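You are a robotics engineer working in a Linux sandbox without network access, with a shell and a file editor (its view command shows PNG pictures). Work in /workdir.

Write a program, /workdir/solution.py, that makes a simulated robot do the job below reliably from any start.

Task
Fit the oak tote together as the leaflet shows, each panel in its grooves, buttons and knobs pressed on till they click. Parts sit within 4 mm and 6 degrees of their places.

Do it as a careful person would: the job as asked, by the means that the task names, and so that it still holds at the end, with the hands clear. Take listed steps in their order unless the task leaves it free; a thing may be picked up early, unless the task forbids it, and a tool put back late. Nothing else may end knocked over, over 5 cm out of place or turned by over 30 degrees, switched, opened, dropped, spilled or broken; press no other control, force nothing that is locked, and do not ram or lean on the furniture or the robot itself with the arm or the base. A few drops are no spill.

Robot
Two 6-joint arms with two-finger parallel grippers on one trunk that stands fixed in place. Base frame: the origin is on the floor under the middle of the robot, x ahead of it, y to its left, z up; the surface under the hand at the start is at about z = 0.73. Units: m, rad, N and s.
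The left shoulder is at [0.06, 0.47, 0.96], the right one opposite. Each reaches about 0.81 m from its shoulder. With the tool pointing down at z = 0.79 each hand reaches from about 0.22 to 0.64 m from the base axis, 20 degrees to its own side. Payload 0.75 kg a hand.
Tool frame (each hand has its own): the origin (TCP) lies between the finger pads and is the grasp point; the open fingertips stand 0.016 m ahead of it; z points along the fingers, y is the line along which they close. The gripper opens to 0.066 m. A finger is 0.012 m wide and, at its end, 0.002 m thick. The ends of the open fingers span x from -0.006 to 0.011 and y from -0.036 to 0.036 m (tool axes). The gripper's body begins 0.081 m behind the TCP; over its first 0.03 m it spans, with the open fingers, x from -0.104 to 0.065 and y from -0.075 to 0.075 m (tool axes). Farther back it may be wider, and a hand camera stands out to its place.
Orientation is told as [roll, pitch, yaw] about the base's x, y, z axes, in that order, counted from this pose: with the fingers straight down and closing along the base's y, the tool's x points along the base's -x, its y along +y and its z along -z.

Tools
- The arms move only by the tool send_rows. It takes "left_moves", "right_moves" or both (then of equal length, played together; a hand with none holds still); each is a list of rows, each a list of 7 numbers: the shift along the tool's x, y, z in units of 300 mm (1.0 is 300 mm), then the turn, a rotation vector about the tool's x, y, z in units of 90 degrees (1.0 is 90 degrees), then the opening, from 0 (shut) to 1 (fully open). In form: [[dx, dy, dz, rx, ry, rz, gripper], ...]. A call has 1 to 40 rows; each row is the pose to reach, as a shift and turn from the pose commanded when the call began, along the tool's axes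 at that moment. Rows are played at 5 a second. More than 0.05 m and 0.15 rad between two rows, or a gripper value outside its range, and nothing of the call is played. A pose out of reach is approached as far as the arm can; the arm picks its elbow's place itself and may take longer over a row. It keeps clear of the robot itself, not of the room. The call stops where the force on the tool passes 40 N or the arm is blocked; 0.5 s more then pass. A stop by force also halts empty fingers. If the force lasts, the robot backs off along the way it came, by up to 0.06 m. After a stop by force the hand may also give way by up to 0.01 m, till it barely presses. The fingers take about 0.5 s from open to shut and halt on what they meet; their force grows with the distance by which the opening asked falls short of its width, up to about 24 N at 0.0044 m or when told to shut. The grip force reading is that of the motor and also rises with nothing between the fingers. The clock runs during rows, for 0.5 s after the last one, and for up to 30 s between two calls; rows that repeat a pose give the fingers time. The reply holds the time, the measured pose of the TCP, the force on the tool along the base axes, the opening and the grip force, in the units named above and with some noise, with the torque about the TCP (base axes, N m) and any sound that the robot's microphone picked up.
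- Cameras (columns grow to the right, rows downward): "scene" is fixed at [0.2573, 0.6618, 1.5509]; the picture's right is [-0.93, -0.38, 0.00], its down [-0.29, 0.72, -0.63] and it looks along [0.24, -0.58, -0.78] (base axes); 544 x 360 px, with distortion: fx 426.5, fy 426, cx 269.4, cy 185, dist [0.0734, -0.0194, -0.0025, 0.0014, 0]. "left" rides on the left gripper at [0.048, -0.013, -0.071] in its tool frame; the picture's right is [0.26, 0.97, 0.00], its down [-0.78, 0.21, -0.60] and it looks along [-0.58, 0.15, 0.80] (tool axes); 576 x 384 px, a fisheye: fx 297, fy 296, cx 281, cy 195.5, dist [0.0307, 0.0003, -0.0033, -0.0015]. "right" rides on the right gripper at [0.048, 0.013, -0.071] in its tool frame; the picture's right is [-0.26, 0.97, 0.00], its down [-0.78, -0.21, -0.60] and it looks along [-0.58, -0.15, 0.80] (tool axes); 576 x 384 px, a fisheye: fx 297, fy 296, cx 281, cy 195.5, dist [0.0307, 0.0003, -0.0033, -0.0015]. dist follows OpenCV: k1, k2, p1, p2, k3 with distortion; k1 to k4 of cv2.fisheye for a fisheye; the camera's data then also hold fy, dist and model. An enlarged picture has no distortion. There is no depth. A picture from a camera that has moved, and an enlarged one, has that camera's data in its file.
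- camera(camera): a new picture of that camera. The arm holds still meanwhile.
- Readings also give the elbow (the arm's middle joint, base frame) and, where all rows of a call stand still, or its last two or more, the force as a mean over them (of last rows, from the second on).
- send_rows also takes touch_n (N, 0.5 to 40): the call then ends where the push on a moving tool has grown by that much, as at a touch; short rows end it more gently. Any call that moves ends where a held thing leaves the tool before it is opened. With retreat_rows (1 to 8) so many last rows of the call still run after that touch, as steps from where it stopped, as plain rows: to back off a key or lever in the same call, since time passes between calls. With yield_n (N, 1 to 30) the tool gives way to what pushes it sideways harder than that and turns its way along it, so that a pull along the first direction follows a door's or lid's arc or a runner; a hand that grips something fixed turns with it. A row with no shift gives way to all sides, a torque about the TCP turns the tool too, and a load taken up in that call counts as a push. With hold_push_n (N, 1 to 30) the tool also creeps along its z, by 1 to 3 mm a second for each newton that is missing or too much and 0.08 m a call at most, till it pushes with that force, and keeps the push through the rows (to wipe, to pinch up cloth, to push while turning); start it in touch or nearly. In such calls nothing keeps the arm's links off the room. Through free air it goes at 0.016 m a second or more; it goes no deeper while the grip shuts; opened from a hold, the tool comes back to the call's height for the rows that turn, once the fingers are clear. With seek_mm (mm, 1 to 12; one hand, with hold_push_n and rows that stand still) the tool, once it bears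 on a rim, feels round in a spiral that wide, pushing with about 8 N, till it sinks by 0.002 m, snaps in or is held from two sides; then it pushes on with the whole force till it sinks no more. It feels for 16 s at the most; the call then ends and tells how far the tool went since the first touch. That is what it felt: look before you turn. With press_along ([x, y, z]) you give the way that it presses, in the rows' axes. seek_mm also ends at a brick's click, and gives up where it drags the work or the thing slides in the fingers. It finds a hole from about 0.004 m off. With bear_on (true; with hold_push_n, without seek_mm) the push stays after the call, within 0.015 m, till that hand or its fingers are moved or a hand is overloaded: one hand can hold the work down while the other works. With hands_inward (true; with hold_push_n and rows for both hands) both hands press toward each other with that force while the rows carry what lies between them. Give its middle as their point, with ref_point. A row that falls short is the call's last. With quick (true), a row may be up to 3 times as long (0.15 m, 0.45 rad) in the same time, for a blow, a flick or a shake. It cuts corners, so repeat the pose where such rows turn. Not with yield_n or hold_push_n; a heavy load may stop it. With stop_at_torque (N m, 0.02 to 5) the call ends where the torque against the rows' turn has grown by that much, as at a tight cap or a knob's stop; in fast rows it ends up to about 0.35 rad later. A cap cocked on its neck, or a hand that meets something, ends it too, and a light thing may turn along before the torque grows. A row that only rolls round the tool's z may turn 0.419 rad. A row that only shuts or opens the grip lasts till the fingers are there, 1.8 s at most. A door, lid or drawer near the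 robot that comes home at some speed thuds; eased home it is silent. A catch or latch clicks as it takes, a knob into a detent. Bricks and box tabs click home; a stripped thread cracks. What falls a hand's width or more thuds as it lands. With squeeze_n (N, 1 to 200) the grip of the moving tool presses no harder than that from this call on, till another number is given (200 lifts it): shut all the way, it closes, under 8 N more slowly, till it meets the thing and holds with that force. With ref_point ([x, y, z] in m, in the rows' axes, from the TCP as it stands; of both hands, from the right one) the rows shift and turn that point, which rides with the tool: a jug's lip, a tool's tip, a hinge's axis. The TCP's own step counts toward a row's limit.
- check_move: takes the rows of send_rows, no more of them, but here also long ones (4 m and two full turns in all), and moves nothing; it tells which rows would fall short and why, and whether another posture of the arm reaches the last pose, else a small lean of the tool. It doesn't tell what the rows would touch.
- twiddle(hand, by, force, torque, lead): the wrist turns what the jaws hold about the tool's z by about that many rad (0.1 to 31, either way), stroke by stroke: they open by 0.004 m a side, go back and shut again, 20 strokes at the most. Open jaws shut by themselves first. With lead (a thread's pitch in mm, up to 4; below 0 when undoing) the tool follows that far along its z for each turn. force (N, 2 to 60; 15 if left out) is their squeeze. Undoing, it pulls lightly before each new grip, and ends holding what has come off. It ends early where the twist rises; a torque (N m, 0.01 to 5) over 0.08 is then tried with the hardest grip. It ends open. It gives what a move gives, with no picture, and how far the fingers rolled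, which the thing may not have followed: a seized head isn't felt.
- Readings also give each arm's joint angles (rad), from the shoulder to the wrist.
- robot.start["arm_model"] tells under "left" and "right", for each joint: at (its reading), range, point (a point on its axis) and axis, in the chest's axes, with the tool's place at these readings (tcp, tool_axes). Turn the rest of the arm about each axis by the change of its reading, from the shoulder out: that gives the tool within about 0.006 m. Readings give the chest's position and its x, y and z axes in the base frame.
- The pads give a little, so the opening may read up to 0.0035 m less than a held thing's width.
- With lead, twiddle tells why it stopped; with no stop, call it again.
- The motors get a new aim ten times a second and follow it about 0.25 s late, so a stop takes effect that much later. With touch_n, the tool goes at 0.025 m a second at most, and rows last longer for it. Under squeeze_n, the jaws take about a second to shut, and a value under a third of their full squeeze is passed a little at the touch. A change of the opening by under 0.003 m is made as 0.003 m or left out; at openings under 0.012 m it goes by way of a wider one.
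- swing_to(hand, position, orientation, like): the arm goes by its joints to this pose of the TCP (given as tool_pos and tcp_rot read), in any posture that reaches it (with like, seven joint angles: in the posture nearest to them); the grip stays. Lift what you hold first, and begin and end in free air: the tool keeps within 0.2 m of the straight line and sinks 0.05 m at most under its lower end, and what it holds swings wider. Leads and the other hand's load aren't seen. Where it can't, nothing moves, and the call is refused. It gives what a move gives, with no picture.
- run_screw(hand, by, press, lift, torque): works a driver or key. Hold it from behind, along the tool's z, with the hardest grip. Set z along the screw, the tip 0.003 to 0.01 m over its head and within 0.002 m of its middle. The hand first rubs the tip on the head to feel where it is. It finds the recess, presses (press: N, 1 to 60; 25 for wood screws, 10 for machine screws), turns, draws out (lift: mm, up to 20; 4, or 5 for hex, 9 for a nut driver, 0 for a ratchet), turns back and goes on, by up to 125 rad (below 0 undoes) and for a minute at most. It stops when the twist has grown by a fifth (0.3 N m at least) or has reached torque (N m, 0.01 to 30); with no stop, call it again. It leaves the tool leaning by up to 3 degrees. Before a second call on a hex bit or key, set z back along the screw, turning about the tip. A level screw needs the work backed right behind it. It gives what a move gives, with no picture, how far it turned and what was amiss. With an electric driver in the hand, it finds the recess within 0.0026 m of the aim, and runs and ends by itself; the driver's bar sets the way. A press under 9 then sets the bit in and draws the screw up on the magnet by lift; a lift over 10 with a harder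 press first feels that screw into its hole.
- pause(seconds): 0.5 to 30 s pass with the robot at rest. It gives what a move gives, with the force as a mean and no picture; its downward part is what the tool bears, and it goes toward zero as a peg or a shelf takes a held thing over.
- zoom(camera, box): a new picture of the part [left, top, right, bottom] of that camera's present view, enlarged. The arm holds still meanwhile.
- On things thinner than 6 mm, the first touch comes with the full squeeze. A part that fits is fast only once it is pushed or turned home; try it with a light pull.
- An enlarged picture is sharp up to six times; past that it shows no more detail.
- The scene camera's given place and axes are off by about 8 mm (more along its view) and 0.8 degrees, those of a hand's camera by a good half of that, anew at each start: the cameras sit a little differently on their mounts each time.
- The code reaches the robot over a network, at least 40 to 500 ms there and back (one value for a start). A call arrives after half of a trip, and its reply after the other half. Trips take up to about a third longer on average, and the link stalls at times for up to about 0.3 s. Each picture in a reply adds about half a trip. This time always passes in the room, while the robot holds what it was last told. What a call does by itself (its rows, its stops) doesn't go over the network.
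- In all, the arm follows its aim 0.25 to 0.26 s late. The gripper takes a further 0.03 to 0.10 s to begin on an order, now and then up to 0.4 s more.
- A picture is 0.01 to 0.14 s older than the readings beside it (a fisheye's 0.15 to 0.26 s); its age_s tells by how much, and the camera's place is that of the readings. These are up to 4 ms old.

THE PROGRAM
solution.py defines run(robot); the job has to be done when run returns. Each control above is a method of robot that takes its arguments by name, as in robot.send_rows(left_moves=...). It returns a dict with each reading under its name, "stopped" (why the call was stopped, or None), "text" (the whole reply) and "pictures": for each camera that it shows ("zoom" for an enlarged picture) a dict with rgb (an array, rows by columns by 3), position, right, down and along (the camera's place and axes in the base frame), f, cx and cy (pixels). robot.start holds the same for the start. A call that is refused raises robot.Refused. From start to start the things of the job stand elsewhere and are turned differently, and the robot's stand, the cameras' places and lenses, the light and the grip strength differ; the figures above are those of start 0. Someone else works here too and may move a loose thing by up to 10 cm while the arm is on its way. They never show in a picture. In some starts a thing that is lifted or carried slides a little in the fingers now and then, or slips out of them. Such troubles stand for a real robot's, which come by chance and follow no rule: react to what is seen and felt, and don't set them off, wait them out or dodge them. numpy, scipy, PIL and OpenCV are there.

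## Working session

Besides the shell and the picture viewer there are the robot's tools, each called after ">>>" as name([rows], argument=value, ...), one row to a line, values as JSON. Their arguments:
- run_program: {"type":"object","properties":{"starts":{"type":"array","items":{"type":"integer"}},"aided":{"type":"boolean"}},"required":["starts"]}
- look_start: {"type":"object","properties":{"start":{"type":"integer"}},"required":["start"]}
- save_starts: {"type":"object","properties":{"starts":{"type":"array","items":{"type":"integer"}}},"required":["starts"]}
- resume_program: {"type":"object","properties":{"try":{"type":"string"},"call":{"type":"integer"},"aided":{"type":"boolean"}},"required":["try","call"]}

Start 0 reads:
t: 0.0
left_tool_pos: [0.2946, 0.1964, 1.0917]
left_tcp_rot: [0.012, 0.009, 0.0]
left_contact_force: [-0.1, -0.3, 0.0]
left_wrist_torque: [0.0, -0.04, -0.01]
left_finger_gap: 0.0661
left_grip_force: 0.0
left_joint angles: [0.862, 0.019, 0.0, 1.443, 0.0, 1.695, 0.86]
left_elbow: [0.1021, 0.4211, 1.259]
right_tool_pos: [0.2841, -0.0463, 1.0472]
right_tcp_rot: [-0.014, 0.005, 0.005]
right_contact_force: [0.7, 0.3, -0.1]
right_wrist_torque: [-0.03, 0.07, 0.01]
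right_finger_gap: 0.0661
right_grip_force: 0.0
right_joint angles: [1.086, 0.456, 0.0, 0.969, 0.0, 1.733, 1.08]
right_elbow: [0.1469, -0.3061, 1.2032]
chest position: [0.0001, -0.0, 0.9601]
chest axes: [[1.0, 0.0004, 0.0], [-0.0004, 1.0, 0.0], [0.0, 0.0, 1.0]]
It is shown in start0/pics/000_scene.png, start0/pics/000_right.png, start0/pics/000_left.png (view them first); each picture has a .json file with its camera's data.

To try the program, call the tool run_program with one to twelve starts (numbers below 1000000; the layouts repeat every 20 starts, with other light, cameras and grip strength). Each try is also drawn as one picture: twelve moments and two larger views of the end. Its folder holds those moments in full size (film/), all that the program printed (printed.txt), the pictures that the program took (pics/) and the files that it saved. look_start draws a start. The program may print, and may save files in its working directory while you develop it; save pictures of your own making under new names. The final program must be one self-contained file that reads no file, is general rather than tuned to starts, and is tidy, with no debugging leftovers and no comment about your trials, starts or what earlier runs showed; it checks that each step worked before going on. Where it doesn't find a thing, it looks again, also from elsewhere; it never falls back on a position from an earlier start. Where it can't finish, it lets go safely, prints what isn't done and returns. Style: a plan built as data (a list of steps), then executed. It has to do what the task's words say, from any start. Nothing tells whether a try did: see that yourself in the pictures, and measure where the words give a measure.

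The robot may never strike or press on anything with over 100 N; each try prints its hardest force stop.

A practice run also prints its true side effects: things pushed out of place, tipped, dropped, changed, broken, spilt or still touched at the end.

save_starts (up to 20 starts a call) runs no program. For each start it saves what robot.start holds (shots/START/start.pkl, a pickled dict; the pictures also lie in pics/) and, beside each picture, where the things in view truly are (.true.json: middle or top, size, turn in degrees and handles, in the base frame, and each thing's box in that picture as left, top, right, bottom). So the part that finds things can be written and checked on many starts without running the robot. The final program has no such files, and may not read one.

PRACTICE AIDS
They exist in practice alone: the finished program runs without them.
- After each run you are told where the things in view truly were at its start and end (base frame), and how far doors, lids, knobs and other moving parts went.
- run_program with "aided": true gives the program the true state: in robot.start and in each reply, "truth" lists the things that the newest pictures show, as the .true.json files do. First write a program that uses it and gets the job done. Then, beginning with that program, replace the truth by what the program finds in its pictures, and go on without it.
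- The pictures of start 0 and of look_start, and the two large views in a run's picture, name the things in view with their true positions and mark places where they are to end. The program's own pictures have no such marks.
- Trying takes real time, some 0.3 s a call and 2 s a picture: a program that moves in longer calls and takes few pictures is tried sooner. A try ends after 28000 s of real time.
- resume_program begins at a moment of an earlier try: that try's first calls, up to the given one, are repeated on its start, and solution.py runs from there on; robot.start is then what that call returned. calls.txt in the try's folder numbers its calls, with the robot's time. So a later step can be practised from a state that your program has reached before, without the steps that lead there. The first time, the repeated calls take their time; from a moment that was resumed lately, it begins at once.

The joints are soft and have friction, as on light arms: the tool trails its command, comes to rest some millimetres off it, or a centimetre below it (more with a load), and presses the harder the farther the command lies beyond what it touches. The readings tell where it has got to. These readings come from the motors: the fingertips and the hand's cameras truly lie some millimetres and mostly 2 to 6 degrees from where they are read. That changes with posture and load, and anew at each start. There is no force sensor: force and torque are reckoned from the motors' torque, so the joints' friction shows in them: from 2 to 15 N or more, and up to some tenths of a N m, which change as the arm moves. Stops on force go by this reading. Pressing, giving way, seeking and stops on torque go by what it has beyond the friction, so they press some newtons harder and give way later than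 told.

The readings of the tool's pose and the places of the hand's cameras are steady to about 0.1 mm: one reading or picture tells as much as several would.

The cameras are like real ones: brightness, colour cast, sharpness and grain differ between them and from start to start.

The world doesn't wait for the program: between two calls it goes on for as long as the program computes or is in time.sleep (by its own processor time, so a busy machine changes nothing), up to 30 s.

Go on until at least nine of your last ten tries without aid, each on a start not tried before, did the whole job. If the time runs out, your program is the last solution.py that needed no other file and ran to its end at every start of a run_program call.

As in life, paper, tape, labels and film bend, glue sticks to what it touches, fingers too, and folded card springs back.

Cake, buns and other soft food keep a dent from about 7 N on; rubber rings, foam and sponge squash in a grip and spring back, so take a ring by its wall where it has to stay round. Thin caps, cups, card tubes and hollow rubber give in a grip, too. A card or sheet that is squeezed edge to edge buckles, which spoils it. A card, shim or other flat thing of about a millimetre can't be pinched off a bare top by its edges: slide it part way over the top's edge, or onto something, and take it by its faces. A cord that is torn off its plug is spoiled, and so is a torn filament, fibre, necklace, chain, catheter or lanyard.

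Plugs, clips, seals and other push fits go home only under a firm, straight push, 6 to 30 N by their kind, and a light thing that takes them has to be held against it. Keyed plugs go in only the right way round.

```bash
cd /workdir; ls -laR . | head -50; for f in start0/pics/*.json; do echo $f; cat $f; echo; done; nproc; free -g; python3 -V; pip list 2>/dev/null
```

```text
.:
total 16
drwxr-xr-x  4 agent agent 4096 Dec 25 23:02 .
drwxr-xr-x 22 root  root  4096 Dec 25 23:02 ..
drwxr-xr-x  2 agent agent 4096 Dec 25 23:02 pics
drwxr-xr-x  3 agent agent 4096 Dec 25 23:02 start0

./pics:
total 8
drwxr-xr-x 2 agent agent 4096 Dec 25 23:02 .
drwxr-xr-x 4 agent agent 4096 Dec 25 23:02 ..

./start0:
total 12
drwxr-xr-x 3 agent agent 4096 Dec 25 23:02 .
drwxr-xr-x 4 agent agent 4096 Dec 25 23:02 ..
drwxr-xr-x 2 agent agent 4096 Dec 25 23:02 pics

./start0/pics:
total 940
drwxr-xr-x 2 agent agent   4096 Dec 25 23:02 .
drwxr-xr-x 3 agent agent   4096 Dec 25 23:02 ..
-rw-r--r-- 1 agent agent    272 Jan  1  1970 000_left.json
-rw-r--r-- 1 agent agent 341010 Jan  1  1970 000_left.png
-rw-r--r-- 1 agent agent    278 Jan  1  1970 000_right.json
-rw-r--r-- 1 agent agent 306872 Jan  1  1970 000_right.png
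-rw-r--r-- 1 agent agent    276 Jan  1  1970 000_scene.json
-rw-r--r-- 1 agent agent 290469 Jan  1  1970 000_scene.png
start0/pics/000_left.json
{"position": [0.2467, 0.1834, 1.1623], "right": [-0.256, 0.9666, 0.0122], "down": [0.7815, 0.1995, 0.5912], "along": [0.569, 0.1608, -0.8065], "f": 297.0, "cx": 281.0, "cy": 195.5, "fy": 296.0, "dist": [0.0307, 0.0003, -0.0033, -0.0015], "model": "fisheye", "age_s": 0.24}
start0/pics/000_right.json
{"position": [0.2362, -0.0323, 1.1189], "right": [0.2513, 0.9678, -0.0164], "down": [0.7802, -0.1925, 0.5951], "along": [0.5728, -0.1623, -0.8035], "f": 297.0, "cx": 281.0, "cy": 195.5, "fy": 296.0, "dist": [0.0307, 0.0003, -0.0033, -0.0015], "model": "fisheye", "age_s": 0.209}
start0/pics/000_scene.json
{"position": [0.2573, 0.6618, 1.5509], "right": [-0.9256, -0.3785, 0.0], "down": [-0.2946, 0.7205, -0.6277], "along": [0.2376, -0.581, -0.7785], "f": 426.5, "cx": 269.4, "cy": 185.0, "fy": 426.0, "dist": [0.0734, -0.0194, -0.0025, 0.0014, 0], "model": "radial", "age_s": 0.07}
2
               total        used        free      shared  buff/cache   available
Mem:               3           0           3           0           0           3
Swap:              0           0           0
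Python 3.13.15
```

View /workdir/start0/pics/000_scene.png

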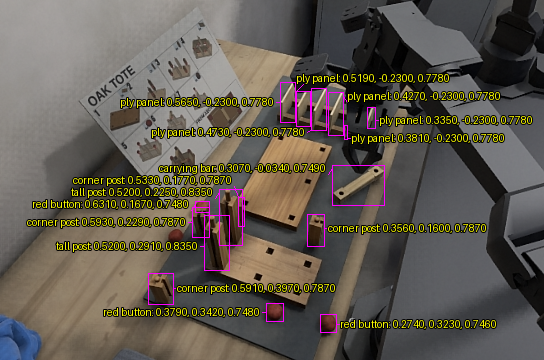

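View /workdir/start0/pics/000_right.png

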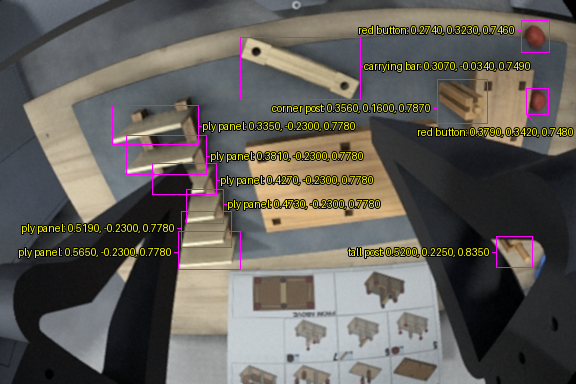

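View /workdir/start0/pics/000_left.png

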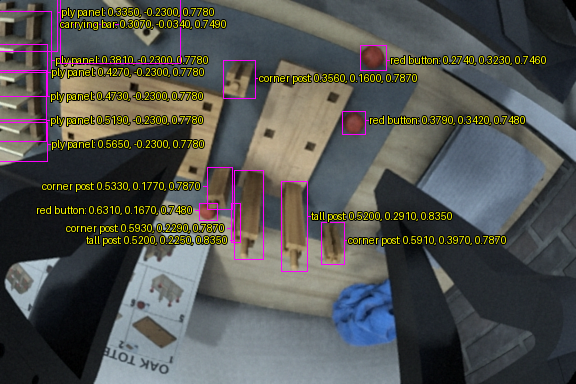

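>>> save_starts(starts=[0,1,2,3,4,5,6,7,8,9,10,11,12,13,14,15,16,17,18,19])

```text
shots/0: start.pkl, pics/000_scene.true.json, pics/000_right.true.json, pics/000_left.true.json
shots/1: start.pkl, pics/000_scene.true.json, pics/000_right.true.json, pics/000_left.true.json
shots/2: start.pkl, pics/000_scene.true.json, pics/000_right.true.json, pics/000_left.true.json
shots/3: start.pkl, pics/000_scene.true.json, pics/000_right.true.json, pics/000_left.true.json
shots/4: start.pkl, pics/000_scene.true.json, pics/000_right.true.json, pics/000_left.true.json
shots/5: start.pkl, pics/000_scene.true.json, pics/000_right.true.json, pics/000_left.true.json
shots/6: start.pkl, pics/000_scene.true.json, pics/000_right.true.json, pics/000_left.true.json
shots/7: start.pkl, pics/000_scene.true.json, pics/000_right.true.json, pics/000_left.true.json
shots/8: start.pkl, pics/000_scene.true.json, pics/000_right.true.json, pics/000_left.true.json
shots/9: start.pkl, pics/000_scene.true.json, pics/000_right.true.json, pics/000_left.true.json
shots/10: start.pkl, pics/000_scene.true.json, pics/000_right.true.json, pics/000_left.true.json
shots/11: start.pkl, pics/000_scene.true.json, pics/000_right.true.json, pics/000_left.true.json
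shots/12: start.pkl, pics/000_scene.true.json, pics/000_right.true.json, pics/000_left.true.json
shots/13: start.pkl, pics/000_scene.true.json, pics/000_right.true.json, pics/000_left.true.json
shots/14: start.pkl, pics/000_scene.true.json, pics/000_right.true.json, pics/000_left.true.json
shots/15: start.pkl, pics/000_scene.true.json, pics/000_right.true.json, pics/000_left.true.json
shots/16: start.pkl, pics/000_scene.true.json, pics/000_right.true.json, pics/000_left.true.json
shots/17: start.pkl, pics/000_scene.true.json, pics/000_right.true.json, pics/000_left.true.json
shots/18: start.pkl, pics/000_scene.true.json, pics/000_right.true.json, pics/000_left.true.json
shots/19: start.pkl, pics/000_scene.true.json, pics/000_right.true.json, pics/000_left.true.json
```

```bash
cd /workdir; ls -R shots/0; cat shots/0/pics/000_scene.true.json; python3 -c "
import pickle
d=pickle.load(open('shots/0/start.pkl','rb'))
for k,v in d.items():
    if k=='pictures':
        for c,p in v.items(): print(c,{a:(b if a!='rgb' else b.shape) for a,b in p.items()})
    else: print(k,repr(v))
"
```

```text
shots/0:
pics
start.pkl

shots/0/pics:
000_left.json
000_left.png
000_left.true.json
000_right.json
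000_right.png
000_right.true.json
000_scene.json
000_scene.png
000_scene.true.json
{"time_s": 0.0, "things": [{"name": "corner post", "centre": [0.591, 0.397, 0.787], "size": [0.026, 0.026, 0.097], "yaw": -169.0, "tilt": 0, "foot_top_z": [0.739, 0.836], "box": [148, 273, 173, 304]}, {"name": "corner post", "centre": [0.593, 0.229, 0.787], "size": [0.026, 0.026, 0.097], "yaw": 108.0, "tilt": 0, "foot_top_z": [0.739, 0.836], "box": [192, 207, 209, 237]}, {"name": "corner post", "centre": [0.356, 0.16, 0.787], "size": [0.026, 0.026, 0.097], "yaw": -177.0, "tilt": 0, "foot_top_z": [0.739, 0.836], "box": [307, 214, 324, 246]}, {"name": "corner post", "centre": [0.533, 0.177, 0.787], "size": [0.026, 0.026, 0.097], "yaw": -68.0, "tilt": 0, "foot_top_z": [0.739, 0.836], "box": [238, 197, 244, 226]}, {"name": "tall post", "centre": [0.52, 0.225, 0.835], "size": [0.026, 0.026, 0.185], "yaw": -90.0, "tilt": 0, "foot_top_z": [0.743, 0.928], "box": [219, 189, 242, 245]}, {"name": "tall post", "centre": [0.52, 0.291, 0.835], "size": [0.026, 0.026, 0.185], "yaw": -90.0, "tilt": 0, "foot_top_z": [0.743, 0.928], "box": [204, 215, 229, 270]}, {"name": "ply panel", "centre": [0.335, -0.23, 0.778], "size": [0.101, 0.006, 0.071], "yaw": -90.0, "tilt": 0, "foot_top_z": [0.743, 0.814], "box": [367, 107, 375, 128]}, {"name": "ply panel", "centre": [0.381, -0.23, 0.778], "size": [0.101, 0.006, 0.071], "yaw": -90.0, "tilt": 0, "foot_top_z": [0.743, 0.814], "box": [344, 125, 347, 139]}, {"name": "ply panel", "centre": [0.427, -0.23, 0.778], "size": [0.101, 0.006, 0.071], "yaw": -90.0, "tilt": 0, "foot_top_z": [0.743, 0.814], "box": [328, 92, 343, 135]}, {"name": "ply panel", "centre": [0.473, -0.23, 0.778], "size": [0.101, 0.006, 0.071], "yaw": -90.0, "tilt": 0, "foot_top_z": [0.743, 0.814], "box":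 [311, 88, 326, 130]}, {"name": "ply panel", "centre": [0.519, -0.23, 0.778], "size": [0.101, 0.006, 0.071], "yaw": -90.0, "tilt": 0, "foot_top_z": [0.743, 0.814], "box": [296, 91, 310, 126]}, {"name": "ply panel", "centre": [0.565, -0.23, 0.778], "size": [0.101, 0.006, 0.071], "yaw": -90.0, "tilt": 0, "foot_top_z": [0.743, 0.814], "box": [280, 82, 295, 122]}, {"name": "carrying bar", "centre": [0.307, -0.034, 0.749], "size": [0.146, 0.026, 0.02], "yaw": 59.0, "tilt": 0, "foot_top_z": [0.739, 0.759], "box": [332, 165, 384, 205]}, {"name": "red button", "centre": [0.274, 0.323, 0.746], "size": [0.032, 0.032, 0.018], "yaw": -153.0, "tilt": 37, "foot_top_z": [0.726, 0.765], "box": [320, 314, 336, 332]}, {"name": "red button", "centre": [0.631, 0.167, 0.748], "size": [0.032, 0.032, 0.018], "yaw": -100.0, "tilt": 0, "foot_top_z": [0.739, 0.757], "box": [195, 201, 209, 212]}, {"name": "red button", "centre": [0.379, 0.342, 0.748], "size": [0.032, 0.032, 0.018], "yaw": -111.0, "tilt": 0, "foot_top_z": [0.739, 0.757], "box": [266, 303, 283, 321]}]}stopped None
text 't: 0.0\nleft_tool_pos: [0.2946, 0.1964, 1.0917]\nleft_tcp_rot: [0.012, 0.009, 0.0]\nleft_contact_force: [-0.1, -0.3, 0.0]\nleft_wrist_torque: [0.0, -0.04, -0.01]\nleft_finger_gap: 0.0661\nleft_grip_force: 0.0\nleft_joint angles: [0.862, 0.019, 0.0, 1.443, 0.0, 1.695, 0.86]\nleft_elbow: [0.1021, 0.4211, 1.259]\nright_tool_pos: [0.2841, -0.0463, 1.0472]\nright_tcp_rot: [-0.014, 0.005, 0.005]\nright_contact_force: [0.7, 0.3, -0.1]\nright_wrist_torque: [-0.03, 0.07, 0.01]\nright_finger_gap: 0.0661\nright_grip_force: 0.0\nright_joint angles: [1.086, 0.456, 0.0, 0.969, 0.0, 1.733, 1.08]\nright_elbow: [0.1469, -0.3061, 1.2032]\nchest position: [0.0001, -0.0, 0.9601]\nchest axes: [[1.0, 0.0004, 0.0], [-0.0004, 1.0, 0.0], [0.0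, 0.0, 1.0]]'
t 0.0
left_tool_pos [0.2946, 0.1964, 1.0917]
left_tcp_rot [0.012, 0.009, 0.0]
left_contact_force [-0.1, -0.3, 0.0]
left_wrist_torque [0.0, -0.04, -0.01]
left_finger_gap 0.0661
left_grip_force 0.0
left_joint angles [0.862, 0.019, 0.0, 1.443, 0.0, 1.695, 0.86]
left_elbow [0.1021, 0.4211, 1.259]
right_tool_pos [0.2841, -0.0463, 1.0472]
right_tcp_rot [-0.014, 0.005, 0.005]
right_contact_force [0.7, 0.3, -0.1]
right_wrist_torque [-0.03, 0.07, 0.01]
right_finger_gap 0.0661
right_grip_force 0.0
right_joint angles [1.086, 0.456, 0.0, 0.969, 0.0, 1.733, 1.08]
right_elbow [0.1469, -0.3061, 1.2032]
chest position [0.0001, -0.0, 0.9601]
chest axes [[1.0, 0.0004, 0.0], [-0.0004, 1.0, 0.0], [0.0, 0.0, 1.0]]
scene {'position': array([0.2573, 0.6618, 1.5509]), 'right': array([-0.9256, -0.3785,  0.    ]), 'down': array([-0.2946,  0.7205, -0.6277]), 'along': array([ 0.2376, -0.581 , -0.7785]), 'f': 426.5, 'cx': 269.4, 'cy': 185.0, 'fy': 426.0, 'dist': array([ 0.0734, -0.0194, -0.0025,  0.0014,  0.    ]), 'model': 'radial', 'age_s': 0.07, 'rgb': (360, 544, 3)}
right {'position': array([ 0.2362, -0.0323,  1.1189]), 'right': array([ 0.2513,  0.9678, -0.0164]), 'down': array([ 0.7802, -0.1925,  0.5951]), 'along': array([ 0.5728, -0.1623, -0.8035]), 'f': 297.0, 'cx': 281.0, 'cy': 195.5, 'fy': 296.0, 'dist': array([ 0.0307,  0.0003, -0.0033, -0.0015]), 'model': 'fisheye', 'age_s': 0.209, 'rgb': (384, 576, 3)}
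left {'position': array([0.2467, 0.1834, 1.1623]), 'right': array([-0.256 ,  0.9666,  0.0122]), 'down': array([0.7815, 0.1995, 0.5912]), 'along': array([ 0.569 ,  0.1608, -0.8065]), 'f': 297.0, 'cx': 281.0, 'cy': 195.5, 'fy': 296.0, 'dist': array([ 0.0307,  0.0003, -0.0033, -0.0015]), 'model': 'fisheye', 'age_s': 0.24, 'rgb': (384, 576, 3)}
arm_model {'left': {'at': [0.86237, 0.01885, 0.0, 1.44356, 0.00017, 1.69437, 0.8608], 'range': [[-3.05433, 3.05433], [-1.81514, 1.22173], [0.0, 0.0], [0.03491, 3.10669], [-3.05433, 3.05433], [-1.8326, 2.19911], [-3.05433, 3.05433]], 'point': [[0.06, 0.47, -0.048], [0.06, 0.47, 0.0], [0.06, 0.47, 0.0], [0.1024, 0.4205, 0.2988], [0.2318, 0.2695, 0.3205], [0.2965, 0.1941, 0.3313], [0.2954, 0.1952, 0.2266]], 'axis': [[0.0, 0.0, -1.0], [0.7593, 0.6507, 0.0], [0.0, 0.0, 0.0], [0.7593, 0.6507, 0.0], [-0.6469, 0.7549, -0.1083], [0.7593, 0.6507, -0.0001], [0.0099, -0.0114, 0.9999]], 'slides': [False, False, False, False, False, False, False], 'tcp': [0.2946, 0.1963, 0.1316], 'tool_axes': [[-1.0, 0.0007, 0.0091], [0.0008, 0.9999, 0.0113], [-0.0091, 0.0114, -0.9999]]}, 'right': {'at': [1.08472, 0.45605, 0.0, 0.96813, -0.00087, 1.73276, 1.07949], 'range': [[-3.05433, 3.05433], [-1.81514, 1.22173], [0.0, 0.0], [0.03491, 3.10669], [-3.05433, 3.05433], [-1.8326, 2.19911], [-3.05433, 3.05433]], 'point': [[0.06, -0.47, -0.0481], [0.06, -0.47, 0.0], [0.06, -0.47, 0.0], [0.1467, -0.3059, 0.2431], [0.2391, -0.131, 0.2723], [0.2854, -0.0435, 0.2869], [0.2847, -0.045, 0.1822]], 'axis': [[0.0, 0.0, 1.0], [-0.8842, 0.4672, 0.0], [0.0, 0.0, 0.0], [-0.8842, 0.4672, 0.0], [0.4622, 0.8747, 0.146], [-0.8841, 0.4673, -0.0008], [-0.0066, -0.0141, -0.9999]], 'slides': [False, False, False, False, False, False, False], 'tcp': [0.2841, -0.0463, 0.0872], 'tool_axes': [[-1.0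, -0.0043, 0.0058], [-0.0044, 0.9999, -0.0141], [-0.0058, -0.0141, -0.9999]]}}
```

```bash
cd /workdir; mkdir -p tmp; python3 -c "
import cv2, numpy as np
ims=[cv2.imread(f'shots/{i}/pics/000_scene.png') for i in range(20)]
print([i.shape for i in ims])
for k in range(0,20,6):
    s=ims[k:k+6]
    while len(s)<6: s.append(np.zeros_like(ims[0]))
    cv2.imwrite(f'tmp/sc{k}.png',np.vstack([np.hstack(s[:3]),np.hstack(s[3:])]))
cv2.imwrite('tmp/s0.png',cv2.resize(ims[0],None,fx=3,fy=3,interpolation=cv2.INTER_CUBIC))
"
```

```text
[(360, 544, 3), (360, 544, 3), (360, 544, 3), (360, 544, 3), (360, 544, 3), (360, 544, 3), (360, 544, 3), (360, 544, 3), (360, 544, 3), (360, 544, 3), (360, 544, 3), (360, 544, 3), (360, 544, 3), (360, 544, 3), (360, 544, 3), (360, 544, 3), (360, 544, 3), (360, 544, 3), (360, 544, 3), (360, 544, 3)]
```

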